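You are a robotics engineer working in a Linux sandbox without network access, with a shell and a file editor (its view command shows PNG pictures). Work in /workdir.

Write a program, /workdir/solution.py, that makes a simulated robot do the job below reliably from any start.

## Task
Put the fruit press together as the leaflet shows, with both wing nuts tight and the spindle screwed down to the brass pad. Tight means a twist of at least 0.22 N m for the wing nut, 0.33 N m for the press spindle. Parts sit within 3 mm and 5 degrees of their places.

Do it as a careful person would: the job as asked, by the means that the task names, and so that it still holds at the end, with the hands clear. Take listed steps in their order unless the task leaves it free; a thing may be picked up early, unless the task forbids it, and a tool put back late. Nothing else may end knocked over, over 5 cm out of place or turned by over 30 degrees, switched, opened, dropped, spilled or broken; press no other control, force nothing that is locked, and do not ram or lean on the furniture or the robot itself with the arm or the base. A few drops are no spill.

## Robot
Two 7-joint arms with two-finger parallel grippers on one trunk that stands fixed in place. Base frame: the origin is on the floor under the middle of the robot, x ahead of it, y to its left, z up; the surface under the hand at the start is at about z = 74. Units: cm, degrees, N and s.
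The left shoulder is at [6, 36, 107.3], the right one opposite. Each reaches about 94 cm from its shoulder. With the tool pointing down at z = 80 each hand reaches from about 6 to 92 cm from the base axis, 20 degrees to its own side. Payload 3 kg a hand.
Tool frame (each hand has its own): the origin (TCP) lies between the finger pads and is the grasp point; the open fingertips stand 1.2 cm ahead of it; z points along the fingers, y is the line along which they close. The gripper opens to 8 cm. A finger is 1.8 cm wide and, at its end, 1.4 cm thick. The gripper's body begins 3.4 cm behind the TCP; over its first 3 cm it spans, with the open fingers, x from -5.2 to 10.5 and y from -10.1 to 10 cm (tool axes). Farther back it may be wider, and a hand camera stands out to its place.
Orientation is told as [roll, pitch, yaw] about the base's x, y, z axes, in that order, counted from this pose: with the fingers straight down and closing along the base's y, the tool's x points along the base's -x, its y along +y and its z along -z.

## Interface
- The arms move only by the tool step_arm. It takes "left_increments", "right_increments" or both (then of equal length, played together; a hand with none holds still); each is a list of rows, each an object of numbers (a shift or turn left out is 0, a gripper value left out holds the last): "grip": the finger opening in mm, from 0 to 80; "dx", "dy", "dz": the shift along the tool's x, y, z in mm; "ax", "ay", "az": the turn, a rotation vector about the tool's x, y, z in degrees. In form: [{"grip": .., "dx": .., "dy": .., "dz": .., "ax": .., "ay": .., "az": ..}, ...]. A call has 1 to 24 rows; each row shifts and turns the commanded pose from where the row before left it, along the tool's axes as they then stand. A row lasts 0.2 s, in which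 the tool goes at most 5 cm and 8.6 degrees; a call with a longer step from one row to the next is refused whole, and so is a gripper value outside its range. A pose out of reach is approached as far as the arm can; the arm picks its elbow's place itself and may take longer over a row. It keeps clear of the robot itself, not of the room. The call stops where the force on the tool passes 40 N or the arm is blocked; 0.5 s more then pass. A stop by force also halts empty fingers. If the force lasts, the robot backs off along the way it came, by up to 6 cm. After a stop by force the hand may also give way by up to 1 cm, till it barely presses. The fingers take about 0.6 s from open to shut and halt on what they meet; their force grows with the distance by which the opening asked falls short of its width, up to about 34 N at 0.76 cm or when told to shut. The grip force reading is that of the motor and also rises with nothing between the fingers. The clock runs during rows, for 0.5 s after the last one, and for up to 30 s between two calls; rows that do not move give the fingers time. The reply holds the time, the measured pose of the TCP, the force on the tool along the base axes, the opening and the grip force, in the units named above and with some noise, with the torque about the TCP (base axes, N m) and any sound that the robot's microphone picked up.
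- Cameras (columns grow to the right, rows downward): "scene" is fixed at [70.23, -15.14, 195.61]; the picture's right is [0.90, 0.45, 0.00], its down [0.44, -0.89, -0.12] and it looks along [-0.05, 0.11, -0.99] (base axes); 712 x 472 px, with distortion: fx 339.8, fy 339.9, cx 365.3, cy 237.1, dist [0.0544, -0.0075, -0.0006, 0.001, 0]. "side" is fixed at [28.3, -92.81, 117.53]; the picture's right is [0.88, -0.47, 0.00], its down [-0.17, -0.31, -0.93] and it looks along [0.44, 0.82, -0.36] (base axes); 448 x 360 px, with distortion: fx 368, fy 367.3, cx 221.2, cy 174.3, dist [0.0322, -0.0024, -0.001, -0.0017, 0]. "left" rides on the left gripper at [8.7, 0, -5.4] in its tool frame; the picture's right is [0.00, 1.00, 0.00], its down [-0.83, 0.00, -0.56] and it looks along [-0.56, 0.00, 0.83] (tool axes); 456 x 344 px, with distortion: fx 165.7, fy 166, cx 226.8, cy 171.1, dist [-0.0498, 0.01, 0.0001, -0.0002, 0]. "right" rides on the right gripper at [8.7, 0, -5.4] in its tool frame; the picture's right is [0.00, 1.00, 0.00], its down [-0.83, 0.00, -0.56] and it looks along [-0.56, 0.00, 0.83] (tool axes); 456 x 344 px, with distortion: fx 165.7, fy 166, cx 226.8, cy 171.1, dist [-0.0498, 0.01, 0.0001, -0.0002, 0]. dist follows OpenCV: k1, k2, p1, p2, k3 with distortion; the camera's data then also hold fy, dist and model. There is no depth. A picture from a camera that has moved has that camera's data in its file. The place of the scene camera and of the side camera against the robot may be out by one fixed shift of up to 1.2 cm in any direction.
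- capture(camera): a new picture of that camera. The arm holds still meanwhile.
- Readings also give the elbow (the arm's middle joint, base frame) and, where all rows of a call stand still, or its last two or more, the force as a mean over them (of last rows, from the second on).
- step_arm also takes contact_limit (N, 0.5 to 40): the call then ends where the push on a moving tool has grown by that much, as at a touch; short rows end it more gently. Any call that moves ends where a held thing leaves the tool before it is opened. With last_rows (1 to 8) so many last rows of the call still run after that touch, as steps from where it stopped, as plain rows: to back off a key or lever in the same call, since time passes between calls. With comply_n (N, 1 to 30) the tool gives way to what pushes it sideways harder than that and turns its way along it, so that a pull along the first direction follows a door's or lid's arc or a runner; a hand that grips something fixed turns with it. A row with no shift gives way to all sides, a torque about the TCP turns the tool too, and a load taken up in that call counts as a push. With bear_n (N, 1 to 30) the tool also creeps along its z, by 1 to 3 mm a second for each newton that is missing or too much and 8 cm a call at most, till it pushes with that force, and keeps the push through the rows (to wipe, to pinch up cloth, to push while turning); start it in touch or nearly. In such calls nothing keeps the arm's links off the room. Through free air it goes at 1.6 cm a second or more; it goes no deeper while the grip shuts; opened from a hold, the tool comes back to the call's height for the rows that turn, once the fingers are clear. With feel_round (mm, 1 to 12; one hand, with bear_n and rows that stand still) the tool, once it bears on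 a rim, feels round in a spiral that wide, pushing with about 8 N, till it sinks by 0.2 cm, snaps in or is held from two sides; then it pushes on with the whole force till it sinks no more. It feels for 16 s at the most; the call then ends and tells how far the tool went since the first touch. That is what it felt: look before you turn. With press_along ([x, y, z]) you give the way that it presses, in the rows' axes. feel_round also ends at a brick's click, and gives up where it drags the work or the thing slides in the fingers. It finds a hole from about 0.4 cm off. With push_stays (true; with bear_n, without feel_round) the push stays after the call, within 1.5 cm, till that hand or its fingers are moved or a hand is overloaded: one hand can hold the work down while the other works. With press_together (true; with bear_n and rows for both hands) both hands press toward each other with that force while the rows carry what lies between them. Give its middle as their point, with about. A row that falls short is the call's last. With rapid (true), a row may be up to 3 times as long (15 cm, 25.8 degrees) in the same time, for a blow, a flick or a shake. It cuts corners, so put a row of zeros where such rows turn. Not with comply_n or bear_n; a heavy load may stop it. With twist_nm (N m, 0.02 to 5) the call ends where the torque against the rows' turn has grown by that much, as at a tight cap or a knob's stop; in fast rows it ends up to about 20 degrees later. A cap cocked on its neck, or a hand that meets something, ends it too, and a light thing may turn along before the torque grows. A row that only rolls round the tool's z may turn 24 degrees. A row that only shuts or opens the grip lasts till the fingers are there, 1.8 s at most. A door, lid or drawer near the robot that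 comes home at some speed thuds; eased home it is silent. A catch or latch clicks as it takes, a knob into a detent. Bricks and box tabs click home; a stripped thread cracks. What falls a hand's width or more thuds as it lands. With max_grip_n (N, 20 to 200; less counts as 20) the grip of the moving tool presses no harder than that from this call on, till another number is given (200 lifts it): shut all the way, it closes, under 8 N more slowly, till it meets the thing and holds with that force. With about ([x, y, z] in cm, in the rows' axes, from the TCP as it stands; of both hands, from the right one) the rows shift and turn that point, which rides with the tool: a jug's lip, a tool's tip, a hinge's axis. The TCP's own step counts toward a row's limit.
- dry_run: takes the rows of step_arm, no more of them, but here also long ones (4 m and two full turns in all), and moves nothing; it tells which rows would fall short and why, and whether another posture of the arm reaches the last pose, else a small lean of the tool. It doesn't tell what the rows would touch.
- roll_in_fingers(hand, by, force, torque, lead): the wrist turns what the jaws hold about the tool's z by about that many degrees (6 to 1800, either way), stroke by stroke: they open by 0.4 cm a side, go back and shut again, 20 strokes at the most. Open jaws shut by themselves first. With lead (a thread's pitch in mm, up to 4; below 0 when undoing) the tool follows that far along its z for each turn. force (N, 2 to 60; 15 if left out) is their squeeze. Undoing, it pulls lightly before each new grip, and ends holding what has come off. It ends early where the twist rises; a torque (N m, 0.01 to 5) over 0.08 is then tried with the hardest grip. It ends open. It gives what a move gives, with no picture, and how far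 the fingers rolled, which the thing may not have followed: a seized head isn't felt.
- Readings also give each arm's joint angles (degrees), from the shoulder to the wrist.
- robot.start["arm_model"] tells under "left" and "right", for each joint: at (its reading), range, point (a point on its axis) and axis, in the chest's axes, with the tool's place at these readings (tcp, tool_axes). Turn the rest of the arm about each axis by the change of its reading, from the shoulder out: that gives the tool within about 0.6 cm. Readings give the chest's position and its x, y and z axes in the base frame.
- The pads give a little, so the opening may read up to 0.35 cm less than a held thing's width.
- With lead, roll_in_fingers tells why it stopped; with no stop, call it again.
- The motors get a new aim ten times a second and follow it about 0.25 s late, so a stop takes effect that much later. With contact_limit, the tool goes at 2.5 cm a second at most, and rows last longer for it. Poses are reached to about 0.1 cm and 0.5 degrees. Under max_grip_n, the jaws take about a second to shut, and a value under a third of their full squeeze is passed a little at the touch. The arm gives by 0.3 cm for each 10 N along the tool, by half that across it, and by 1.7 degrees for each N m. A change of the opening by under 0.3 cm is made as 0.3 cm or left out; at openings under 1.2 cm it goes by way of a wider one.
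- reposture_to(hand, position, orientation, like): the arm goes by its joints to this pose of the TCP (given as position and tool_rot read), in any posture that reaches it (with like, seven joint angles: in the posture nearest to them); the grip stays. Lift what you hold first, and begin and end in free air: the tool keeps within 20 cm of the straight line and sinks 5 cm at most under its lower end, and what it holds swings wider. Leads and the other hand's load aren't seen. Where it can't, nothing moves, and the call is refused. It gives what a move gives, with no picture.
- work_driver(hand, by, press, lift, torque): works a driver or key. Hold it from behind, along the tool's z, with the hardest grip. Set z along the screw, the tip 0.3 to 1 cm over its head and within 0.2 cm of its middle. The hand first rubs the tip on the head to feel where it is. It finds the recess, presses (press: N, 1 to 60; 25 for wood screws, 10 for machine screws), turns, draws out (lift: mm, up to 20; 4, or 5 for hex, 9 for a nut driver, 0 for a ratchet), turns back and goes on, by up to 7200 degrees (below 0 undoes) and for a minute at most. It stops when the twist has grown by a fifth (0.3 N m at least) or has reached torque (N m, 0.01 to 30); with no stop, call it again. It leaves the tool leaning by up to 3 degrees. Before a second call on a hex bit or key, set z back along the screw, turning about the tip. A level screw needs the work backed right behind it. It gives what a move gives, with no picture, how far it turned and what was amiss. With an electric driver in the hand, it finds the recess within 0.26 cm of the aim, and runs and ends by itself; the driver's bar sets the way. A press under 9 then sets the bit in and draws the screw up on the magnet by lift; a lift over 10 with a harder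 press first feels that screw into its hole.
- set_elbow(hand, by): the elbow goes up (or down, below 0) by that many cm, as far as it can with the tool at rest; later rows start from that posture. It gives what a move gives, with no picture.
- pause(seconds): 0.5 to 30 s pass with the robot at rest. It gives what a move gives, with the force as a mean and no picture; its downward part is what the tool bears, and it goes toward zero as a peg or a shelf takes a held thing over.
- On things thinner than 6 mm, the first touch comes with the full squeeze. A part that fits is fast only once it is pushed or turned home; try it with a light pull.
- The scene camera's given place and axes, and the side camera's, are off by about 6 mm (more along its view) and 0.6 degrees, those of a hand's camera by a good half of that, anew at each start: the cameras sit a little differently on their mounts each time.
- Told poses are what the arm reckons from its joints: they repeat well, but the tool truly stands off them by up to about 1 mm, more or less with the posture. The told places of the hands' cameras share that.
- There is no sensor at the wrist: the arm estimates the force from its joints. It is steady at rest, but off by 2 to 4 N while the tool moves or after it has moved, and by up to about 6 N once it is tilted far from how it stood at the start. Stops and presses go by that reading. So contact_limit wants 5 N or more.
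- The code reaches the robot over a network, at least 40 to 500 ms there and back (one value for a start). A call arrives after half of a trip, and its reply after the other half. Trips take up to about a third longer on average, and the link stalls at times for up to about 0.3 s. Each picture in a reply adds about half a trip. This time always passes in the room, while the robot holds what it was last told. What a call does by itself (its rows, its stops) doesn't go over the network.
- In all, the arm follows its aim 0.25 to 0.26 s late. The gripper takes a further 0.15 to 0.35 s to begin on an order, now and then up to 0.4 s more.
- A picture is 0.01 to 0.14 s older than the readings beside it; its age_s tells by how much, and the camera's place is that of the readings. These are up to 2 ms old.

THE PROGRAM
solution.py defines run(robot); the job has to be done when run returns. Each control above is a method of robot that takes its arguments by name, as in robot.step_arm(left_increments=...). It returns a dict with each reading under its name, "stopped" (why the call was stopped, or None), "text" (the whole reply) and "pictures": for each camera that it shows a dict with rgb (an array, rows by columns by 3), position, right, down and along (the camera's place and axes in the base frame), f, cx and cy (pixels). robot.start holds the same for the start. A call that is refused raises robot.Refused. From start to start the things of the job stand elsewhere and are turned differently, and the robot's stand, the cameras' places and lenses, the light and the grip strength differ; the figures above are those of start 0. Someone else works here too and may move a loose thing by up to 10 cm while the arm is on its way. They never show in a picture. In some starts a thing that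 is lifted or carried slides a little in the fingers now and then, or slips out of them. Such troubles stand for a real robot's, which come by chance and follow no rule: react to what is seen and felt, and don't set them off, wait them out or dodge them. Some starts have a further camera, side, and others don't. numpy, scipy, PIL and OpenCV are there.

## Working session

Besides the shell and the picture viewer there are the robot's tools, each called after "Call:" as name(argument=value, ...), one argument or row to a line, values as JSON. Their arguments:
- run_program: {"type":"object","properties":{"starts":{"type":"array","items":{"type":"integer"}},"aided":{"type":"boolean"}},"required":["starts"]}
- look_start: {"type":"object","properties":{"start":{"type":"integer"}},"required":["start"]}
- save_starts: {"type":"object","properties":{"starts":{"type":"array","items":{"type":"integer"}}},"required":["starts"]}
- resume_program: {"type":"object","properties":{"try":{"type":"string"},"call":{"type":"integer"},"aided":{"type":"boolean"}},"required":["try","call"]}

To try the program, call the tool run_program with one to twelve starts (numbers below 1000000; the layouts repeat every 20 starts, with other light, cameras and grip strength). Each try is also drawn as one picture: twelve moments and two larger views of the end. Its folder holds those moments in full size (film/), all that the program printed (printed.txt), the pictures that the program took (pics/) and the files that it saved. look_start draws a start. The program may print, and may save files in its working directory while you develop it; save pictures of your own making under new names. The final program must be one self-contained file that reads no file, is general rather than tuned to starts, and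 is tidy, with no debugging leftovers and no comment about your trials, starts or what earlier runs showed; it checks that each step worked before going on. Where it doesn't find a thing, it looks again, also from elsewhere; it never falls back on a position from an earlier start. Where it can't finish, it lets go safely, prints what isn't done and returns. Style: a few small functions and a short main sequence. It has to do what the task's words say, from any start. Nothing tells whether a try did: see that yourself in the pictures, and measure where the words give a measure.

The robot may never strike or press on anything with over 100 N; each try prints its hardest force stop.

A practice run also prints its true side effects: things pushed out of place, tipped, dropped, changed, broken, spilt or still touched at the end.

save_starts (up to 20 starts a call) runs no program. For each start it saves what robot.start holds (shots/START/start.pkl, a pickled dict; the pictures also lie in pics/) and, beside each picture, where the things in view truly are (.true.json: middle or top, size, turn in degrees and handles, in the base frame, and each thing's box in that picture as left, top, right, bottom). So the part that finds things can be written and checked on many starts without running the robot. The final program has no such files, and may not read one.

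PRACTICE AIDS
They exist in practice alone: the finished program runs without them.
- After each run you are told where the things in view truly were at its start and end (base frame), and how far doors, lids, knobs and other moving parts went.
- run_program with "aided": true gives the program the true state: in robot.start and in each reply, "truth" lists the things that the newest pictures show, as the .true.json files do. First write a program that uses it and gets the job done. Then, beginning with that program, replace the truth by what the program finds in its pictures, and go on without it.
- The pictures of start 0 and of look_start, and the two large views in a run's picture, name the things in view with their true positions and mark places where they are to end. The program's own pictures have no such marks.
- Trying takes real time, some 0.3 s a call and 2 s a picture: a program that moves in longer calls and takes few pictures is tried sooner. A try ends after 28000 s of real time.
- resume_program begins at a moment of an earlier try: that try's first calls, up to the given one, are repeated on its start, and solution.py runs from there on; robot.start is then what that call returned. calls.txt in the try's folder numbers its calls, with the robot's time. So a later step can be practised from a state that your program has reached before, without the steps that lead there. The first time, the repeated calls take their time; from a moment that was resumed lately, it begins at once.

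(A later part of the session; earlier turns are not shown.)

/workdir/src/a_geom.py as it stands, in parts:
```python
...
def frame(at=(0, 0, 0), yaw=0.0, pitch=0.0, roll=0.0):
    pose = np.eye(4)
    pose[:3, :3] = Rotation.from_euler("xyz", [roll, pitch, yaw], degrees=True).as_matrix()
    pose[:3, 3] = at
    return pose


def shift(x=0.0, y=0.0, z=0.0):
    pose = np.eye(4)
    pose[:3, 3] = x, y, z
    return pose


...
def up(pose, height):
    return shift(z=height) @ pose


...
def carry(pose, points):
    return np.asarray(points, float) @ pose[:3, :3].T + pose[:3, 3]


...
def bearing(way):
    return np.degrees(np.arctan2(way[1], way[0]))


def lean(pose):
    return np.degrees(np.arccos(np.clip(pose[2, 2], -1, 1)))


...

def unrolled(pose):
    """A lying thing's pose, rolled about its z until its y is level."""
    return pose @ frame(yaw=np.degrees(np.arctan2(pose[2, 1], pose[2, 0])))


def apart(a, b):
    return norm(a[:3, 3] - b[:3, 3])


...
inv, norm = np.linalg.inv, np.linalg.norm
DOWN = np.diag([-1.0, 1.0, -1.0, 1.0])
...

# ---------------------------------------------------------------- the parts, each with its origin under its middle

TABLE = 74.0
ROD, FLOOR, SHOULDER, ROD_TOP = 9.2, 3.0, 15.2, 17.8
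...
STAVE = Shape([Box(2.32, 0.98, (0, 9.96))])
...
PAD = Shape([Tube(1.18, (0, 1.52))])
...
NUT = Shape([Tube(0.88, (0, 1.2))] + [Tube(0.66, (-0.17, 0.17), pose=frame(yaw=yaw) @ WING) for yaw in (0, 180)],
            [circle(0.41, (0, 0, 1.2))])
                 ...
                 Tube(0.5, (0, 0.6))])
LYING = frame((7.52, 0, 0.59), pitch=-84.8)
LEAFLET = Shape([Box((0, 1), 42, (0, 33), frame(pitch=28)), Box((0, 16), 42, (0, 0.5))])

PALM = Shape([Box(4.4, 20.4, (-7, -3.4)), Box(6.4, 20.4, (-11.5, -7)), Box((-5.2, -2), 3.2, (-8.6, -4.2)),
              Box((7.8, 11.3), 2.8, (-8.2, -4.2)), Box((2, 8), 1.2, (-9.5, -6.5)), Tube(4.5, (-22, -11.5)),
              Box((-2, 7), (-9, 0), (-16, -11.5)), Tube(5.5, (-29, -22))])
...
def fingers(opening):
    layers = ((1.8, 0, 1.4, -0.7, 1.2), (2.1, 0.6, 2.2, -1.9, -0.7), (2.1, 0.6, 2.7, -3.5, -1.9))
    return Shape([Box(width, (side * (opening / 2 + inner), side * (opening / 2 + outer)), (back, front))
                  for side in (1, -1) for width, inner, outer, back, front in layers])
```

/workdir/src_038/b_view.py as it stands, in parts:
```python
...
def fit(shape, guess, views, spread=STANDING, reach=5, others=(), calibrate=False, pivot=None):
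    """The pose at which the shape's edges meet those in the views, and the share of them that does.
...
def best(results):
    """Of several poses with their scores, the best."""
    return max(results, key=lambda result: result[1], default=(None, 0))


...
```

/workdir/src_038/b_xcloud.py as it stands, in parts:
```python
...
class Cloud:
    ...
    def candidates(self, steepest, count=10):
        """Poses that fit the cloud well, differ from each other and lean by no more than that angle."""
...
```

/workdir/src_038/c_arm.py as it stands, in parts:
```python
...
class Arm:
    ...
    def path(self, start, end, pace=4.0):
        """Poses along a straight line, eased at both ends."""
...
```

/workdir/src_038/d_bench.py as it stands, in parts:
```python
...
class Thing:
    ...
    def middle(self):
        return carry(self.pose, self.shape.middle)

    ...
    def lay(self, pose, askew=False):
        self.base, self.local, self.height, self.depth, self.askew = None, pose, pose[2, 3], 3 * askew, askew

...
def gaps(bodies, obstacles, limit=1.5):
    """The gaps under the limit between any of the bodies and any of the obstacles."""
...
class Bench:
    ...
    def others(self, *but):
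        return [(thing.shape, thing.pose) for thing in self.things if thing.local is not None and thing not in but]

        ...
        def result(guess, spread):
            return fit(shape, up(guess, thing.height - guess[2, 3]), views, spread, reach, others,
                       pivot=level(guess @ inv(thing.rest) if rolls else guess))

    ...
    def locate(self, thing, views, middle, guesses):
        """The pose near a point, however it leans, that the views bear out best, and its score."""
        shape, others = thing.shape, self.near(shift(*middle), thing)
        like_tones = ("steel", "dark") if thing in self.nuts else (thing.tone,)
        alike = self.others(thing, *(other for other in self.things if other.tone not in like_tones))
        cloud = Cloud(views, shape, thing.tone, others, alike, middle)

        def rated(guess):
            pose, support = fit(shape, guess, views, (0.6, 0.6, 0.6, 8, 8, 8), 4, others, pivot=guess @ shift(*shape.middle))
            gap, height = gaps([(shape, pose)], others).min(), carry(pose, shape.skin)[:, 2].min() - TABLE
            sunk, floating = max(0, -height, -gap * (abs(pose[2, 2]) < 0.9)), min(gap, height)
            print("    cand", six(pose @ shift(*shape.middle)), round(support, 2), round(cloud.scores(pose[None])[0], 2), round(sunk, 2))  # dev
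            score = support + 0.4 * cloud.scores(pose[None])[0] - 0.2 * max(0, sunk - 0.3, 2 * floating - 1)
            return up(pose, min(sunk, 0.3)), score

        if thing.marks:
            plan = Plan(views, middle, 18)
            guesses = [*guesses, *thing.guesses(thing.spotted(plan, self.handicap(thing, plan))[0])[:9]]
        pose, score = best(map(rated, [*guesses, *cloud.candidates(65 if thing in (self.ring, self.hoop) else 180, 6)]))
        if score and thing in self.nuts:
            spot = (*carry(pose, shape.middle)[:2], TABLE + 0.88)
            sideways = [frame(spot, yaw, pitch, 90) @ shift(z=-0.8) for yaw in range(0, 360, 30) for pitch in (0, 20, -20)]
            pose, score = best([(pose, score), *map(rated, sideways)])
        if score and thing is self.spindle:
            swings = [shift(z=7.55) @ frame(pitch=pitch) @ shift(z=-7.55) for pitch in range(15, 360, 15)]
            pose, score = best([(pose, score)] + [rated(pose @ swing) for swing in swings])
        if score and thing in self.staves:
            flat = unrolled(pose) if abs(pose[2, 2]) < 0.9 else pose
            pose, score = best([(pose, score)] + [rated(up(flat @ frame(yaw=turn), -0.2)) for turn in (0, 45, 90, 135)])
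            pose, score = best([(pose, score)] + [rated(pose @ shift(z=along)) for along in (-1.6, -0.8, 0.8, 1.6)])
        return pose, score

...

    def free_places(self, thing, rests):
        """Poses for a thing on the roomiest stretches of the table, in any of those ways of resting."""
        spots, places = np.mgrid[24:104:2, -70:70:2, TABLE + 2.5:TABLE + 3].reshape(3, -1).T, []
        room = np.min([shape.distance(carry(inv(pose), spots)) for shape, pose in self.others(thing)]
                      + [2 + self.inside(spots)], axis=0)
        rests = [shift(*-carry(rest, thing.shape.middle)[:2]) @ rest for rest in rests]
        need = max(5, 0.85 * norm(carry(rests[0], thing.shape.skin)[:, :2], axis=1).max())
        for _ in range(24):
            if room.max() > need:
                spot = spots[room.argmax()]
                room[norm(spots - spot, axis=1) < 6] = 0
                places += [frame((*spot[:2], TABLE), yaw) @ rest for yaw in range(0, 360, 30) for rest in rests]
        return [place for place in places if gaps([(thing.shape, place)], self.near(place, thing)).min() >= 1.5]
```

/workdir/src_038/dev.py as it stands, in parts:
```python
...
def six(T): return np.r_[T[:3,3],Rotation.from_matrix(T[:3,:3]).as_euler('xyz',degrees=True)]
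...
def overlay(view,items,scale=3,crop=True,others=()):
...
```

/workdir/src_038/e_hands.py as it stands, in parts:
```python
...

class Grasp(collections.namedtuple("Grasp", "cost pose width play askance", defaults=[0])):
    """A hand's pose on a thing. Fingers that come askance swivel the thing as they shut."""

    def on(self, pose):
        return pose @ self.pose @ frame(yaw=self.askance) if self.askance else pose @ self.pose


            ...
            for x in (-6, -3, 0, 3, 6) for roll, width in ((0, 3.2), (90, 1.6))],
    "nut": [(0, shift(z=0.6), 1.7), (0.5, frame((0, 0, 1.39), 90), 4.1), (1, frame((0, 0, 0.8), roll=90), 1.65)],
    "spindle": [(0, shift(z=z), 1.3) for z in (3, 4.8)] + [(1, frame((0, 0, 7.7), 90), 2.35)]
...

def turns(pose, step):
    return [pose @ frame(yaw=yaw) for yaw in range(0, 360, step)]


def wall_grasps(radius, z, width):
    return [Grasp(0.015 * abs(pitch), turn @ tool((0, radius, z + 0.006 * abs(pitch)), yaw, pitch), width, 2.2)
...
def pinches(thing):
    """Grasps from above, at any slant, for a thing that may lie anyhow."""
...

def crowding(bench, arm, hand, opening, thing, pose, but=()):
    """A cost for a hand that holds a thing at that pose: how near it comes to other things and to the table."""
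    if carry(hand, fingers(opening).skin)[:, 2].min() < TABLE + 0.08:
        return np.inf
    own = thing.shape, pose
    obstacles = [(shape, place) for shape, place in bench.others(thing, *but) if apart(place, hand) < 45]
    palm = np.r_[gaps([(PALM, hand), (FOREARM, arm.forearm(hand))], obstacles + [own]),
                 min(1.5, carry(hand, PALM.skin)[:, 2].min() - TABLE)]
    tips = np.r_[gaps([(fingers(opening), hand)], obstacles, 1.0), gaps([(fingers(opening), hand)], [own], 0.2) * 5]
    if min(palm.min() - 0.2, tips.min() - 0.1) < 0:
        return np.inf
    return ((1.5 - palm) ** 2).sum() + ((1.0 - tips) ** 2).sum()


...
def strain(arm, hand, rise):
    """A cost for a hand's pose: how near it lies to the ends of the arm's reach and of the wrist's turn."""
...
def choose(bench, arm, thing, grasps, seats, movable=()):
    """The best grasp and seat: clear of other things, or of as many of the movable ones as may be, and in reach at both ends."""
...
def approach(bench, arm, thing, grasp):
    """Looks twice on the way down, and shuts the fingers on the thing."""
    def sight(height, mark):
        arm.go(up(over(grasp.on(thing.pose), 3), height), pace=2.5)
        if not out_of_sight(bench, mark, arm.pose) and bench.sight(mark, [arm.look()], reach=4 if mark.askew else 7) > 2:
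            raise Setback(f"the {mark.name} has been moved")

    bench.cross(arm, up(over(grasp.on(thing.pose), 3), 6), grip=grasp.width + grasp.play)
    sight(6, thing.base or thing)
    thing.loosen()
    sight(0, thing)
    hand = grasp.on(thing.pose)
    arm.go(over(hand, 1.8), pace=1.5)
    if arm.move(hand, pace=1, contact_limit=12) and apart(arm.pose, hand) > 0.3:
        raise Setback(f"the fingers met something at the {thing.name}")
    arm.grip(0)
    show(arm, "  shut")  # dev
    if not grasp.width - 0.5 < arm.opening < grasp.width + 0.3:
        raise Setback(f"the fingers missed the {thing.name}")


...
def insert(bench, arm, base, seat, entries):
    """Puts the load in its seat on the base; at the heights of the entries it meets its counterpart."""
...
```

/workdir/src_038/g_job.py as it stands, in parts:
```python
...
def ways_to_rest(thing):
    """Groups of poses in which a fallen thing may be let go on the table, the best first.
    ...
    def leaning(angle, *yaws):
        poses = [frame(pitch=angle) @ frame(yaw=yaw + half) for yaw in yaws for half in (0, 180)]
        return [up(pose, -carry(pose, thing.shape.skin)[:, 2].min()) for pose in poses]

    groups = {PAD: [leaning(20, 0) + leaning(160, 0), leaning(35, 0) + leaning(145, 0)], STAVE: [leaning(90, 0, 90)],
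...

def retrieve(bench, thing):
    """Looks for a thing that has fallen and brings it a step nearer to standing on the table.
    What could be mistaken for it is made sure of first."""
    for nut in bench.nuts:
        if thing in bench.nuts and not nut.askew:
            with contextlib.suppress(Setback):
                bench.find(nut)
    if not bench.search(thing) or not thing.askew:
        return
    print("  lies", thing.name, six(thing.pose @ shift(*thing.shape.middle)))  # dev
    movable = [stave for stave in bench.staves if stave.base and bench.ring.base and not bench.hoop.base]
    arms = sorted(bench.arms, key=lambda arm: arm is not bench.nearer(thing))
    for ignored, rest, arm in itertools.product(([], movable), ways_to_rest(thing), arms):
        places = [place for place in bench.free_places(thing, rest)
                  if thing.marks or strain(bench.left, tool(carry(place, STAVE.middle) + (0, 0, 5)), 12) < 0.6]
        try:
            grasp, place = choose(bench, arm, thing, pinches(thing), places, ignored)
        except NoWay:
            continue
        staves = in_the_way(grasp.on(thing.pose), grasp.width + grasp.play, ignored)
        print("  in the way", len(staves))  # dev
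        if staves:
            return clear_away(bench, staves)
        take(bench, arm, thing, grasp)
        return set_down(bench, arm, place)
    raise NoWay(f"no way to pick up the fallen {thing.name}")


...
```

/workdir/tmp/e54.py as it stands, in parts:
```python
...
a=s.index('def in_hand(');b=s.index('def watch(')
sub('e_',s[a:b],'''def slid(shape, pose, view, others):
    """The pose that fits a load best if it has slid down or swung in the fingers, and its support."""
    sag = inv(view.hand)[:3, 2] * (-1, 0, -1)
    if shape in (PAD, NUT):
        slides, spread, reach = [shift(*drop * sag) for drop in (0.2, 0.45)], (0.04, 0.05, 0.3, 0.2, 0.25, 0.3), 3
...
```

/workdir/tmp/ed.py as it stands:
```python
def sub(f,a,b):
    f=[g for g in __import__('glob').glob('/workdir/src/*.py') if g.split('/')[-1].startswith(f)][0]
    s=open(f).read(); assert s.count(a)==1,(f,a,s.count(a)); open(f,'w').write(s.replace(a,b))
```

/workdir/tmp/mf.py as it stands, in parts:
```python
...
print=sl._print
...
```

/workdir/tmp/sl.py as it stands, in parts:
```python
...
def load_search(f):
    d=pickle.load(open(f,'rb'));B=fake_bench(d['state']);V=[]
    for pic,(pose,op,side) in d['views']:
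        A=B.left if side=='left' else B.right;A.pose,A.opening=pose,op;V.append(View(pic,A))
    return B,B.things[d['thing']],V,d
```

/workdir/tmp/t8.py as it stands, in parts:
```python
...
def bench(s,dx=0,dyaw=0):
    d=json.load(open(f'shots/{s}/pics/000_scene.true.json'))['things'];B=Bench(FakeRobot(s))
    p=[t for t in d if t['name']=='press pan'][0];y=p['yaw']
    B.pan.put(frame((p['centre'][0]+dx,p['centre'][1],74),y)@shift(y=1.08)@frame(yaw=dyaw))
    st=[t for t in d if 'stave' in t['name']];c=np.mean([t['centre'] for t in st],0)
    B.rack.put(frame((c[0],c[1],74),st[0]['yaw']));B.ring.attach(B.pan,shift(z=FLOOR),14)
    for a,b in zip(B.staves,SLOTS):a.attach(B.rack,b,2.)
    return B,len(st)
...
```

```bash
cd /workdir; cat > tmp/e2.py <<'E'
from ed import sub
sub('a_','''LYING = frame((7.52, 0, 0.59), pitch=-84.8)
''','''LYING = frame((7.52, 0, 0.59), pitch=-84.8)
TUMBLED = [grounded(NUT, frame(pitch=pitch, roll=roll)) for pitch, roll in ((0, 0), (20, 90), (-20, 90), (0, 127))]
''')
sub('a_','''

# ---------------------------------------------------------------- the parts, each''','''

def grounded(shape, pose):
    """A shape turned as in that pose, with its middle over the origin and its lowest point level with it."""
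    return shift(*-carry(pose, shape.middle)[:2], -carry(pose, shape.skin)[:, 2].min()) @ pose


# ---------------------------------------------------------------- the parts, each''')
sub('d_','''            return up(pose, min(sunk, 0.3)), score

''','''            return up(pose, min(sunk, 0.3)), score

        def resting(place, rest):
            pose, support = fit(shape, place @ rest, views, (1, 1, 0.1, 2, 2, 15), 5, others, pivot=place)
            if support > .55: print("    rest", six(pose @ shift(*shape.middle)), round(support, 2), gaps([(shape, pose)], others).min())  # dev
            return pose, (support + 0.15) * (gaps([(shape, pose)], others).min() > -0.3)

''')
sub('d_','''            spot = (*carry(pose, shape.middle)[:2], TABLE + 0.88)
            sideways = [frame(spot, yaw, pitch, 90) @ shift(z=-0.8) for yaw in range(0, 360, 30) for pitch in (0, 20, -20)]
            pose, score = best([(pose, score), *map(rated, sideways)])
''','''            spot = carry(pose, shape.middle)[:2]
            places = turns(shift(*spot, TABLE + FLOOR * (norm(spot - self.pan.pose[:2, 3]) < 11.5)), 30)
            pose, score = best([(pose, score)] + [resting(place, rest) for place in places for rest in TUMBLED])
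''')
sub('e_','''def turns(pose, step):
    return [pose @ frame(yaw=yaw) for yaw in range(0, 360, step)]


''','')
sub('a_','''def unrolled(pose):''','''def turns(pose, step):
    return [pose @ frame(yaw=yaw) for yaw in range(0, 360, step)]


def unrolled(pose):''')
sub('e_','(0.5, frame((0, 0, 1.39), 90), 4.1)','(0.5, frame((0, 0, 1.6), 90), 3.85)')
sub('g_','''        poses = [frame(pitch=angle) @ frame(yaw=yaw + half) for yaw in yaws for half in (0, 180)]
        return [up(pose, -carry(pose, thing.shape.skin)[:, 2].min()) for pose in poses]
''','''        return [grounded(thing.shape, frame(pitch=angle) @ frame(yaw=yaw + half)) for yaw in yaws for half in (0, 180)]
''')
E
python3 tmp/e2.py; cat > tmp/t61.py <<'E'
from mf import *
import time
from multiprocessing import Pool
sl.print=lambda *a,**k:None
def job(f):
    try: B,th,V,d=load_search(f)
    except Exception as e: return
    if th.name!='nut': return
    t=time.time();second=len(V)>3
    pose,score=B.locate(th,V,d['at'],[th.pose] if second else [])
    m=lambda p:None if p is None else np.r_[carry(p,th.shape.middle),lean(p),bearing(p[:3,2])].round(1)
    return f'{f[5:-4]} {len(V)} {m(pose)} {score:.2f}  was {m(d["pose"])} {time.time()-t:.0f}s'
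if __name__=='__main__':
    for r in Pool(2).imap(job,sorted(glob.glob('runs/03*/search_*.pkl'))):
        if r: print(r,flush=True)
E
OMP_NUM_THREADS=1 python3 tmp/t61.py
```

```text
031_start47/search_02 3 [ 62.9 -29.   75.1   0.5   3. ] 0.96  was [ 45.9 -30.6  75.9  50.1 -94.2] 7s
031_start47/search_03 3 [ 81.4 -18.   75.1   0.5  71.2] 0.60  was [ 85.4 -12.6  84.1  53.7  53.6] 7s
031_start47/search_04 3 [ 62.7 -27.8  75.7  66.4 -96. ] 0.81  was [ 63.4 -27.8  75.5  65.3 -64.5] 7s
031_start47/search_05 6 [ 62.9 -29.   75.    1.2  72.5] 0.88  was [ 62.9 -29.   75.    5.9 -18.6] 9s
031_start51/search_02 3 [ 56.  -26.   75.    1.4 -93.1] 0.95  was [ 55.9 -25.8  75.   83.7 -24.2] 7s
031_start51/search_03 6 [ 56.  -26.   75.    1.1 -88.9] 0.90  was [ 56.  -26.   75.3  60.1 -24.8] 13s
031_start51/search_04 3 [  56.   -26.    75.     1.2 -121.7] 0.93  was [ 56.3 -27.1  75.2  71.8   0.2] 8s
031_start51/search_05 6 [  56.   -26.    75.     1.  -162.3] 0.91  was [ 55.9 -26.   75.   17.5  42.2] 13s
031_start51/search_06 3 [  56.   -26.    75.     0.8 -107. ] 0.94  was [ 55.4 -27.2  75.   85.6 159.7] 8s
031_start51/search_07 6 [ 56.  -26.   75.    0.3 -50.5] 0.90  was [ 55.3 -27.3  75.2  77.6 159.1] 16s
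031_start51/search_08 3 [ 86.  -18.4  74.8 126.4  -3.2] 0.57  was [ 86.2 -18.6  82.   51.4 159.4] 7s
031_start51/search_09 3 [ 84.8  -4.1  74.9  90.1 124.6] 0.60  was [ 84.3  -4.   78.1  73.3 139.9] 8s
033_start14/search_19 3 [ 56.4 -30.1  74.9   0.1 145. ] 0.87  was [  56.4  -30.1   74.9    3.6 -132.9] 6s
033_start14/search_20 6 [ 56.4 -30.1  75.    0.4  76.3] 0.87  was [ 56.4 -30.1  75.    0.9 110. ] 10s
033_start17/search_12 3 [ 47.2 -11.9  75.    0.2   7.9] 0.93  was [ 47.2 -11.9  75.    0.6 163.4] 7s
033_start17/search_13 6 [ 47.3 -11.9  75.1   0.4 -29. ] 0.87  was [ 47.3 -11.9  75.1   0.7   6.3] 15s
035_start10/search_04 3 [  47.9  -22.1   75.     0.1 -109.5] 0.98  was [ 40.6 -35.8  75.4 104.1 -48.5] 8s
035_start10/search_05 6 [ 47.9 -22.1  75.    1.2 -64.1] 0.91  was [ 47.9 -22.1  75.    1.7 140.2] 11s
035_start10/search_06 3 [  48.   -22.2   75.     0.8 -122.3] 0.97  was [ 56.8  -9.9  80.4  43.7 122.6] 11s
035_start10/search_07 6 [  48.   -22.2   75.     0.5 -135.7] 0.95  was [ 57.8 -10.   79.9 112.5  47.4] 14s
035_start10/search_08 3 [ 59.3 -10.2  78.1   0.    0. ] 0.00  was [66.5 -9.7 80.5 43.8 28.1] 4s
035_start10/search_09 6 [ 48.  -22.2  75.    0.9  -6. ] 0.87  was [ 49.3 -22.4  75.7  57.6 147. ] 17s
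035_start10/search_10 3 [  48.   -22.2   75.     0.4 -137.4] 0.99  was [  48.   -22.2   75.     1.7 -178.3] 7s
035_start10/search_11 6 [ 48.  -22.2  75.    1.3 -68. ] 0.93  was [ 48.  -22.2  75.    2.8 148.1] 21s
035_start10/search_12 3 [  41.9  -11.3   75.     0.1 -120.9] 0.91  was [ 41.8 -11.3  75.    0.5  75. ] 9s
035_start10/search_13 6 [ 41.8 -11.3  75.    0.9  29.4] 0.89  was [ 41.8 -11.3  75.    0.3  13.4] 18s
035_start3/search_08 3 [  55.8    6.8   75.1    0.8 -178. ] 0.98  was [ 55.8   6.8  75.1   1.4 125. ] 7s
035_start3/search_09 6 [ 55.8   6.8  75.1   0.3 143.9] 0.94  was [ 55.8   6.8  75.1   0.3 -89.2] 13s
035_start6/search_04 3 [  48.4  -11.1   75.     0.3 -114.1] 0.97  was [  48.4  -11.1   75.     2.  -102.5] 7s
035_start6/search_05 6 [ 48.4 -11.1  75.    0.9  59.4] 0.94  was [ 48.4 -11.1  75.    0.5 -89.2] 12s
036_start122/search_02 3 [ 39.1 -16.4  74.8  89.4  -3.7] 0.70  was [ 39.4 -16.4  75.2  18.5   4.9] 7s
036_start122/search_03 6 [ 39.4 -16.4  75.2   6.3  72.9] 0.67  was [ 39.4 -16.4  75.2   5.4  57. ] 13s
037_start122/search_00 3 [ 40.9 -15.6  74.8  90.1 145.3] 0.54  was [  39.8  -15.9   75.3   81.7 -127. ] 7s
037_start122/search_01 6 [ 39.6 -16.4  75.    0.2 -22.1] 0.98  was [  39.8  -15.9   75.4   81.2 -128.6] 14s
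037_start122/search_02 3 [ 70.1   8.1  74.8  89.9 117.9] 0.67  was [ 91.1 -26.8  77.6  62.5 -42. ] 7s
037_start122/search_03 3 [ 74.4   2.7  74.9 126.5 -36.7] 0.62  was [ 69.7   9.6  75.2  85.  113.8] 7s
037_start122/search_04 3 [  26.4    6.7   74.9   90.2 -121. ] 0.39  was [ 26.5   7.4  74.9  90.2 117.2] 9s
037_start122/search_05 3 [  40.3  -15.7   74.8  126.9 -116.6] 0.59  was [  40.4  -15.6   75.2   89.7 -118.5] 6s
037_start122/search_06 3 [ 31.6 -42.3  75.7  96.7   6.6] 0.59  was [ 31.7 -42.4  75.5  88.    4.6] 6s
037_start122/search_07 6 [  31.5  -43.5   74.8  127.2 -143.4] 0.48  was [  31.3  -43.6   75.5  101.1 -146.2] 11s
037_start122/search_08 3 [ 77.5 -13.6  74.7 127.4   1.3] 0.70  was [ 78.  -13.1  80.3 110.8 -27.6] 7s
037_start122/search_09 3 [ 82.5   1.3  74.8 126.9 115.3] 0.69  was [ 82.5  -0.   76.2  69.2 -42. ] 11s
037_start122/search_10 6 [69.2  8.9 75.  89.4 44.7] 0.79  was [  69.5    9.2   75.    90.4 -128.1] 12s
037_start122/search_11 6 [69.2  9.  75.  89.5 43.6] 0.77  was [  69.6    9.2   75.1   95.1 -126. ] 17s
037_start122/search_12 3 [ 69.6   9.6  74.8 126.9 176.7] 0.65  was [ 69.4   9.9  75.3  83.7 163.7] 8s
037_start122/search_13 6 [69.2  8.9 75.  89.2 45.7] 0.79  was [  69.5    9.3   75.7   54.6 -133.8] 22s
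037_start122/search_14 3 [  69.6    9.4   74.9  126.7 -129.2] 0.77  was [ 69.3  10.   75.2  90.4 151.9] 7s
037_start122/search_15 6 [69.2  9.  75.  89.6 45. ] 0.81  was [  69.5    9.4   75.7   60.9 -156.3] 15s
037_start122/search_16 3 [69.3  8.9 75.  89.8 49.5] 0.80  was [ 69.4  10.   75.3  86.3 170.2] 9s
037_start122/search_17 6 [69.2  8.9 75.  89.7 45.8] 0.80  was [  69.6    9.3   75.    90.6 -141.6] 14s
037_start122/search_18 3 [68.9  9.7 74.9 89.7 -9.3] 0.71  was [  69.6    9.3   75.    81.8 -129. ] 11s
037_start122/search_19 6 [69.3  8.9 75.  89.7 48.2] 0.75  was [  69.6    9.3   75.1   95.4 -127. ] 14s
037_start122/search_20 3 [  69.5    9.6   74.8  126.3 -179.5] 0.70  was [  69.5    9.2   75.    88.9 -129.8] 7s
037_start122/search_21 6 [69.2  9.  75.  89.5 45.1] 0.77  was [  69.5    9.3   75.8   67.1 -138.7] 15s
037_start122/search_22 3 [69.3  9.  74.9 90.1 50.7] 0.73  was [  69.5    9.3   75.1   94.6 -148.1] 8s
037_start122/search_23 6 [69.2  9.  75.  89.7 45.6] 0.78  was [  69.5    9.4   75.7   69.8 -154.9] 16s
037_start122/search_24 3 [  69.8    9.3   74.8  127.3 -102.3] 0.68  was [ 69.4  10.   75.4  83.8 164. ] 7s
037_start122/search_25 6 [69.2  8.9 75.  89.5 45.5] 0.81  was [  69.5    9.3   75.    95.2 -127.3] 13s
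```

```bash
cd /workdir; cat > tmp/e3.py <<'E'
from ed import sub
sub('d_','''        def resting(place, rest):
            pose, support = fit(shape, place @ rest, views, (1, 1, 0.1, 2, 2, 15), 5, others, pivot=place)
            if support > .55: print("    rest", six(pose @ shift(*shape.middle)), round(support, 2), gaps([(shape, pose)], others).min())  # dev
            return pose, (support + 0.15) * (gaps([(shape, pose)], others).min() > -0.3)

''','')
sub('d_','''        pose, score = best(map(rated, [*guesses, *cloud.candidates(65 if thing in (self.ring, self.hoop) else 180, 6)]))
        if score and thing in self.nuts:
            spot = carry(pose, shape.middle)[:2]
            places = turns(shift(*spot, TABLE + FLOOR * (norm(spot - self.pan.pose[:2, 3]) < 11.5)), 30)
            pose, score = best([(pose, score)] + [resting(place, rest) for place in places for rest in TUMBLED])
''','''        found = list(map(rated, [*guesses, *cloud.candidates(65 if thing in (self.ring, self.hoop) else 180, 6)]))
        pose, score = best(found + (self.tumbled(views, found, others) if thing in self.nuts else []))
''')
sub('d_','''    def locate(self, thing, views, middle, guesses):''','''    def tumbled(self, views, found, others):
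        """Poses, with their scores, in which a nut can rest at the spots of those found. They get a lead, having less freedom."""
        spots, results = [], []
        for pose, _ in sorted(found, key=lambda result: -result[1]):
            spot = carry(pose, NUT.middle)[:2]
            if all(norm(spot - other) > 0.8 for other in spots):
                spots.append(spot)
        for spot, rest in itertools.product(spots[:4], TUMBLED):
            for place in turns(shift(*spot, TABLE + FLOOR * (norm(spot - self.pan.pose[:2, 3]) < 11.5)), 30):
                pose, support = fit(NUT, place @ rest, views, (1, 1, 0.1, 2, 2, 15), 5, others, pivot=place)
                if gaps([(NUT, pose)], others).min() > -0.3 and all(apart(pose, other) > 1.2 for _, other in others):
                    results.append((pose, support + 0.15))
        return results

    def locate(self, thing, views, middle, guesses):''')
E
python3 tmp/e3.py; sed -i "s#runs/03\*/search_\*.pkl#runs/03[67]*/search_*.pkl#" tmp/t61.py; OMP_NUM_THREADS=1 python3 tmp/t61.py
```

```text
036_start122/search_02 3 [ 39.1 -16.4  74.8  89.4  -3.7] 0.70  was [ 39.4 -16.4  75.2  18.5   4.9] 11s
036_start122/search_03 6 [ 39.4 -16.4  75.2   6.3  72.9] 0.67  was [ 39.4 -16.4  75.2   5.4  57. ] 26s
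037_start122/search_00 3 [ 40.9 -15.6  74.8  90.1 145.3] 0.54  was [  39.8  -15.9   75.3   81.7 -127. ] 11s
037_start122/search_01 6 [  40.3  -16.2   74.9   90.5 -129.4] 0.48  was [  39.8  -15.9   75.4   81.2 -128.6] 39s
037_start122/search_02 3 [ 70.1   8.1  74.8  89.9 117.9] 0.67  was [ 91.1 -26.8  77.6  62.5 -42. ] 11s
037_start122/search_03 3 [ 74.4   2.7  74.9 126.5 -36.7] 0.62  was [ 69.7   9.6  75.2  85.  113.8] 16s
037_start122/search_04 3 [  26.4    6.7   74.9   90.2 -121. ] 0.39  was [ 26.5   7.4  74.9  90.2 117.2] 10s
037_start122/search_05 3 [  40.3  -15.7   74.8  126.9 -116.6] 0.59  was [  40.4  -15.6   75.2   89.7 -118.5] 8s
037_start122/search_06 3 [  31.6  -43.4   74.8  127.2 -144.3] 0.62  was [ 31.7 -42.4  75.5  88.    4.6] 10s
037_start122/search_07 6 [  31.5  -43.5   74.8  127.2 -143.4] 0.48  was [  31.3  -43.6   75.5  101.1 -146.2] 20s
037_start122/search_08 3 [ 77.5 -13.6  74.7 127.4   1.3] 0.70  was [ 78.  -13.1  80.3 110.8 -27.6] 7s
037_start122/search_09 3 [ 82.5   1.3  74.8 126.9 115.3] 0.69  was [ 82.5  -0.   76.2  69.2 -42. ] 15s
037_start122/search_10 6 [69.2  8.9 75.  89.4 44.7] 0.79  was [  69.5    9.2   75.    90.4 -128.1] 16s
037_start122/search_11 6 [69.2  9.  75.  89.5 43.6] 0.77  was [  69.6    9.2   75.1   95.1 -126. ] 23s
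037_start122/search_12 3 [ 77.    1.1  75.   89.7 -57.2] 0.71  was [ 69.4   9.9  75.3  83.7 163.7] 16s
037_start122/search_13 6 [69.2  8.9 75.  89.2 45.7] 0.79  was [  69.5    9.3   75.7   54.6 -133.8] 23s
037_start122/search_14 3 [  69.6    9.4   74.9  126.7 -129.2] 0.77  was [ 69.3  10.   75.2  90.4 151.9] 16s
037_start122/search_15 6 [69.2  9.  75.  89.6 45. ] 0.81  was [  69.5    9.4   75.7   60.9 -156.3] 14s
037_start122/search_16 3 [69.3  8.9 75.  89.8 49.5] 0.80  was [ 69.4  10.   75.3  86.3 170.2] 15s
037_start122/search_17 6 [69.2  8.9 75.  89.7 45.8] 0.80  was [  69.6    9.3   75.    90.6 -141.6] 15s
037_start122/search_18 3 [68.9  9.7 74.9 89.7 -9.3] 0.71  was [  69.6    9.3   75.    81.8 -129. ] 16s
037_start122/search_19 6 [69.3  8.9 75.  89.7 48.2] 0.75  was [  69.6    9.3   75.1   95.4 -127. ] 19s
037_start122/search_20 3 [  69.5    9.6   74.8  126.3 -179.5] 0.70  was [  69.5    9.2   75.    88.9 -129.8] 17s
037_start122/search_21 6 [69.2  9.  75.  89.5 45.1] 0.77  was [  69.5    9.3   75.8   67.1 -138.7] 17s
037_start122/search_22 3 [69.3  9.  74.9 90.1 50.7] 0.73  was [  69.5    9.3   75.1   94.6 -148.1] 21s
037_start122/search_23 6 [69.2  9.  75.  89.7 45.6] 0.78  was [  69.5    9.4   75.7   69.8 -154.9] 13s
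037_start122/search_24 3 [  69.8    9.3   74.8  127.3 -102.3] 0.68  was [ 69.4  10.   75.4  83.8 164. ] 17s
037_start122/search_25 6 [69.2  8.9 75.  89.5 45.5] 0.81  was [  69.5    9.3   75.    95.2 -127.3] 14s
```

```bash
cd /workdir; cat > tmp/t62.py <<'E'
from mf import *
import time
B,th,V,d=load_search('runs/037_start122/search_25.pkl');B.call=lambda a:None
P=frame((69.25,8.95,74),135)@TUMBLED[2]
print(six(P@shift(z=.6)))
for t in B.things[:12]: print(t.name,None if t.local is None else six(t.pose))
th.lay(P,askew=True)
B.search=lambda t:True;B.find=lambda t:None
sl.take=lambda *a:print('take',a[1].side,a[3].width);sl.set_down=lambda *a:print('set down',six(a[2]))
t=time.time();retrieve(B,th);print(time.time()-t)
E
python3 tmp/t62.py
```

```text
[ 68.91   8.61  74.88  90.   -20.   135.  ]
pan [52.16 -0.8  74.    0.    0.   89.16]
ring [52.21 -0.69 77.    0.    0.   88.32]
rack [37.48 35.21 74.03  0.    0.   79.17]
hoop [52.21 -0.69 86.15  0.    0.   28.32]
bar [52.17 -0.84 89.2   0.    0.   89.17]
ram [52.18 -0.81 76.99  0.    0.   -1.68]
pad [52.18 -0.81 87.09  0.    0.   73.32]
block [ 35.67 -40.67  74.     0.     0.     0.  ]
spindle [ 29.56 -42.82  74.76   0.   -84.79 125.15]
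leaflet [71. -2. 74.  0.  0. -3.]
nut [  70.41    9.68   75.26   83.52  -16.83 -104.12]
nut [ 39.35 -16.42  74.     0.     0.   153.15]
  lies nut [ 69.25   8.95  74.88  90.   -20.   135.  ]Traceback (most recent call last):
  File "/workdir/tmp/t62.py", line 10, in <module>
    t=time.time();retrieve(B,th);print(time.time()-t)
                  ~~~~~~~~^^^^^^
  File "<string>", line 1824, in retrieve
sl.NoWay: no way to pick up the fallen nut
```

```bash
cd /workdir; cat > tmp/t63.py <<'E'
from mf import *
B,th,V,d=load_search('runs/037_start122/search_25.pkl')
ims=[overlay(v,[(LEAFLET,B.leaflet.pose),(NUT,frame((69.25,8.95,74),135)@TUMBLED[2])],scale=1,crop=False) for v in V]
cv2.imwrite('tmp/a.png',np.vstack([np.hstack(ims[:3]),np.hstack(ims[3:])]))
E
python3 tmp/t63.py; grep "spot leaflet" runs/03[46]*/log.txt
```

```text
runs/034_start112/log.txt:spot leaflet [ 80.67 -15.    74.     0.     0.     6.  ] 0.53
runs/034_start114/log.txt:spot leaflet [70.  4. 74.  0.  0.  9.] 0.66
runs/034_start115/log.txt:spot leaflet [72. -8. 74.  0.  0.  0.] 0.66
runs/034_start117/log.txt:spot leaflet [ 83.67 -12.    74.     0.     0.     6.  ] 0.82
runs/036_start118/log.txt:spot leaflet [89.67  4.33 74.    0.    0.    6.  ] 0.82
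runs/036_start119/log.txt:spot leaflet [78.33  1.67 74.    0.    0.   -3.  ] 0.72
runs/036_start121/log.txt:spot leaflet [90.  3. 74.  0.  0.  0.] 0.57
runs/036_start122/log.txt:spot leaflet [71. -2. 74.  0.  0. -3.] 0.57
```

View /workdir/tmp/a.png

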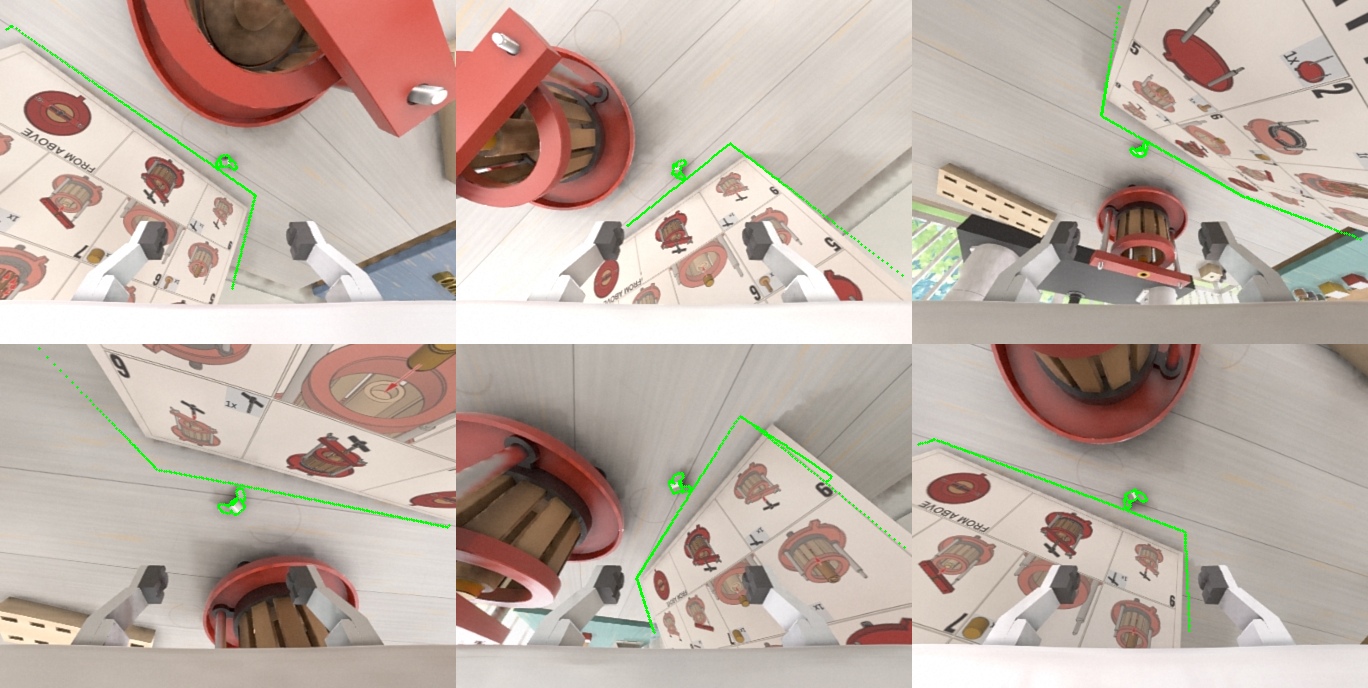

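```bash
cd /workdir; cat > tmp/e4.py <<'E'
from ed import sub
sub('e_','''class Grasp(collections.namedtuple("Grasp", "cost pose width play askance", defaults=[0])):
    """A hand's pose on a thing. Fingers that come askance swivel the thing as they shut."""
''','''class Grasp(collections.namedtuple("Grasp", "cost pose width play askance give", defaults=[0, 0.5])):
    """A hand's pose on a thing. Fingers that come askance swivel the thing as they shut; by give they may shut further."""
''')
sub('e_','if not grasp.width - 0.5 < arm.opening','if not grasp.width - grasp.give < arm.opening')
sub('e_','''    "nut": [(0, shift(z=0.6), 1.7), (0.5, frame((0, 0, 1.6), 90), 3.85), (1, frame((0, 0, 0.8), roll=90), 1.65)],
''','''    "nut": [(0, shift(z=0.6), 1.7), (1, frame((0, 0, 0.8), roll=90), 1.6)]
    + [(0.5, frame((0, 0, 1.6), yaw), 3.8) for yaw in (70, 90, 110)],
''')
sub('e_','''def crowding(bench''','''def grabs(thing):
    """Rough grasps from above, at any heading, for a small thing that may shift in them."""
    skin = carry(thing.pose, thing.shape.skin)
    at = (*thing.middle[:2], skin[:, 2].min() + 1.45)
    return [Grasp(0.01 * lean(hand @ DOWN), inv(thing.pose) @ hand, 2 * abs(carry(inv(hand), skin)[:, 1]).max(), 1.3, give=4)
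            for hand in (tool(at, yaw, pitch) for yaw in range(0, 360, 15) for pitch in (0, 10, -10))]


def crowding(bench''')
sub('g_','''def retrieve(bench, thing):''','''def rescues(bench, thing):
    """Grasps for a fallen thing and places to take it to, the best first. Last, a small thing is just moved into the open."""
    for rests in ways_to_rest(thing):
        yield pinches(thing), [place for place in bench.free_places(thing, rests)
                               if thing.marks or strain(bench.left, tool(carry(place, STAVE.middle) + (0, 0, 5)), 12) < 0.6]
    if thing.shape in (NUT, PAD):
        places = bench.free_places(thing, [grounded(thing.shape, thing.pose)], 9)
        yield grabs(thing), [place for place in places if apart(place, thing.pose) > 8]


def retrieve(bench, thing):''')
sub('g_','''    for ignored, rest, arm in itertools.product(([], movable), ways_to_rest(thing), arms):
        places = [place for place in bench.free_places(thing, rest)
                  if thing.marks or strain(bench.left, tool(carry(place, STAVE.middle) + (0, 0, 5)), 12) < 0.6]
        try:
            grasp, place = choose(bench, arm, thing, pinches(thing), places, ignored)
''','''    for ignored, (grasps, places), arm in itertools.product(([], movable), rescues(bench, thing), arms):
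        try:
            grasp, place = choose(bench, arm, thing, grasps, places, ignored)
''')
sub('d_','def free_places(self, thing, rests):','def free_places(self, thing, rests, least=5):')
sub('d_','need = max(5, 0.85','need = max(least, 0.85')
sub('d_','''        like_tones = ("steel", "dark")''','''        others += [(other, pose @ shift(x=3)) for other, pose in self.others() if other is LEAFLET]
        like_tones = ("steel", "dark")''')
E
python3 tmp/e4.py; cat >> tmp/t62.py <<'E'
for spot in ((50,-28),(42,20),(62,-25)):
  for yaw in range(0,360,45):
    th.lay(frame((*spot,74),yaw)@TUMBLED[2],askew=True);t=time.time()
    try: retrieve(B,th)
    except NoWay: print('NO WAY')
    print('%.0fs'%(time.time()-t))
E
python3 tmp/t62.py | tail -n +14 | tr '\n' ' ' | sed 's/  lies nut/\n/g' | sed 's/  */ /g'; OMP_NUM_THREADS=1 python3 tmp/t61.py | grep " 3 "
```

```text
 [ 69.25 8.95 74.88 90. -20. 135. ] 036_start122/search_02 3 [ 39.1 -16.4  74.8  89.4  -3.7] 0.70  was [ 39.4 -16.4  75.2  18.5   4.9] 15s
037_start122/search_00 3 [ 40.9 -15.6  74.8  90.1 145.3] 0.54  was [  39.8  -15.9   75.3   81.7 -127. ] 11s
037_start122/search_02 3 [ 70.1   8.1  74.8  89.9 117.9] 0.67  was [ 91.1 -26.8  77.6  62.5 -42. ] 12s
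037_start122/search_03 3 [74.6  2.3 75.6 65.2 -8.2] 0.62  was [ 69.7   9.6  75.2  85.  113.8] 23s
037_start122/search_04 3 [  26.4    6.7   74.9   90.2 -121. ] 0.39  was [ 26.5   7.4  74.9  90.2 117.2] 12s
037_start122/search_05 3 [  40.3  -15.7   74.8  126.9 -116.6] 0.59  was [  40.4  -15.6   75.2   89.7 -118.5] 8s
037_start122/search_06 3 [  31.6  -43.4   74.8  127.2 -144.3] 0.62  was [ 31.7 -42.4  75.5  88.    4.6] 11s
037_start122/search_08 3 [ 72.  -13.1  74.8 126.7  26.4] 0.59  was [ 78.  -13.1  80.3 110.8 -27.6] 11s
037_start122/search_09 3 [ 69.5   9.7  74.8 126.7 178.7] 0.69  was [ 82.5  -0.   76.2  69.2 -42. ] 11s
037_start122/search_12 3 [69.3  8.9 75.  90.2 48.7] 0.77  was [ 69.4   9.9  75.3  83.7 163.7] 18s
037_start122/search_14 3 [69.2  9.  75.  89.5 40.5] 0.81  was [ 69.3  10.   75.2  90.4 151.9] 17s
037_start122/search_16 3 [69.3  8.9 75.  89.9 48.9] 0.81  was [ 69.4  10.   75.3  86.3 170.2] 12s
037_start122/search_18 3 [68.9  9.7 74.9 89.7 -9.3] 0.71  was [  69.6    9.3   75.    81.8 -129. ] 10s
037_start122/search_20 3 [ 70.    9.3  74.9 126.7 -89.3] 0.70  was [  69.5    9.2   75.    88.9 -129.8] 8s
037_start122/search_22 3 [69.3  9.  74.9 90.1 50.7] 0.73  was [  69.5    9.3   75.1   94.6 -148.1] 8s
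037_start122/search_24 3 [69.3  8.9 75.  89.9 52.2] 0.73  was [ 69.4  10.   75.4  83.8 164. ] 10sTraceback (most recent call last):
  File "/workdir/tmp/t62.py", line 10, in <module>
    t=time.time();retrieve(B,th);print(time.time()-t)
                  ~~~~~~~~^^^^^^
  File "<string>", line 1842, in retrieve
sl.NoWay: no way to pick up the fallen nut
```

```bash
cd /workdir; cat > tmp/t64.py <<'E'
from mf import *
import time
B,th,V,d=load_search('runs/037_start122/search_25.pkl');B.call=lambda a:None
th.lay(frame((69.25,8.95,74),135)@TUMBLED[2],askew=True)
G=grabs(th)
for arm in B.arms:
    r=[(round(strain(arm,g.on(th.pose),12),2),round(crowding(B,arm,g.on(th.pose),g.width+g.play,th,th.pose),2),six(g.on(th.pose)@DOWN)[3:],round(g.width,1)) for g in G]
    print(arm.side,[x for x in r if x[1]<np.inf])
for g in G[:3]+G[36:39]:
    h=g.on(th.pose);print(six(h@DOWN),carry(h,fingers(5).skin)[:,2].min(),gaps([(PALM,h),(fingers(g.width+1.3),h)],[(LEAFLET,B.leaflet.pose)]+[(t.shape,t.pose) for t in (B.pan,B.bar,th)]))
print(len(B.free_places(th,[grounded(NUT,th.pose)],9)))
E
python3 tmp/t64.py
```

```text
left []
right []
[69.25  8.95 75.45  0.    0.   -0.  ] 74.25 [1.5  0.04 1.03 1.5  1.5  1.21 1.5  1.5  0.54]
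[69.25  8.95 75.45  0.   10.    0.  ] 74.11194733648512 [ 1.5  -0.71  1.5   1.5   1.5   1.35  1.5   1.5   0.55]
[ 69.25   8.95  75.45   0.   -10.    -0.  ] 74.11194733648512 [ 1.5   1.15 -0.58  1.5   1.5   1.02  1.5   1.5   0.52]
[ 69.25   8.95  75.45   0.     0.   180.  ] 74.25 [ 1.5  -0.56  1.03  1.5   1.5   1.21  1.5   1.5   0.54]
[ 69.25   8.95  75.45   0.    10.   180.  ] 74.11194733648512 [ 1.5  -1.3   0.42  1.5   1.5   1.02  1.5   1.5   0.52]
[ 69.25   8.95  75.45   0.   -10.   180.  ] 74.11194733648512 [ 1.5  -0.59  1.5   1.5   1.5   1.35  1.5   1.5   0.55]
204
```

```bash
cd /workdir; python3 - <<'E'
import sys;sys.path.insert(0,'tmp')
from ed import sub
sub('e_','for yaw in range(0, 360, 15) for pitch in (0, 10, -10))]','for yaw in range(0, 360, 10) for pitch in (0, 4, -4, 11, -11))]')
E
python3 tmp/t62.py | tail -n +13 | tr '\n' ' ' | sed 's/  lies nut/\n/g' | sed 's/  */ /g'
```

```text
nut [ 39.35 -16.42 74. 0. 0. 153.15] 
 [ 69.25 8.95 74.88 90. -20. 135. ] Traceback (most recent call last):
  File "/workdir/tmp/t62.py", line 10, in <module>
    t=time.time();retrieve(B,th);print(time.time()-t)
                  ~~~~~~~~^^^^^^
  File "<string>", line 1842, in retrieve
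sl.NoWay: no way to pick up the fallen nut
```

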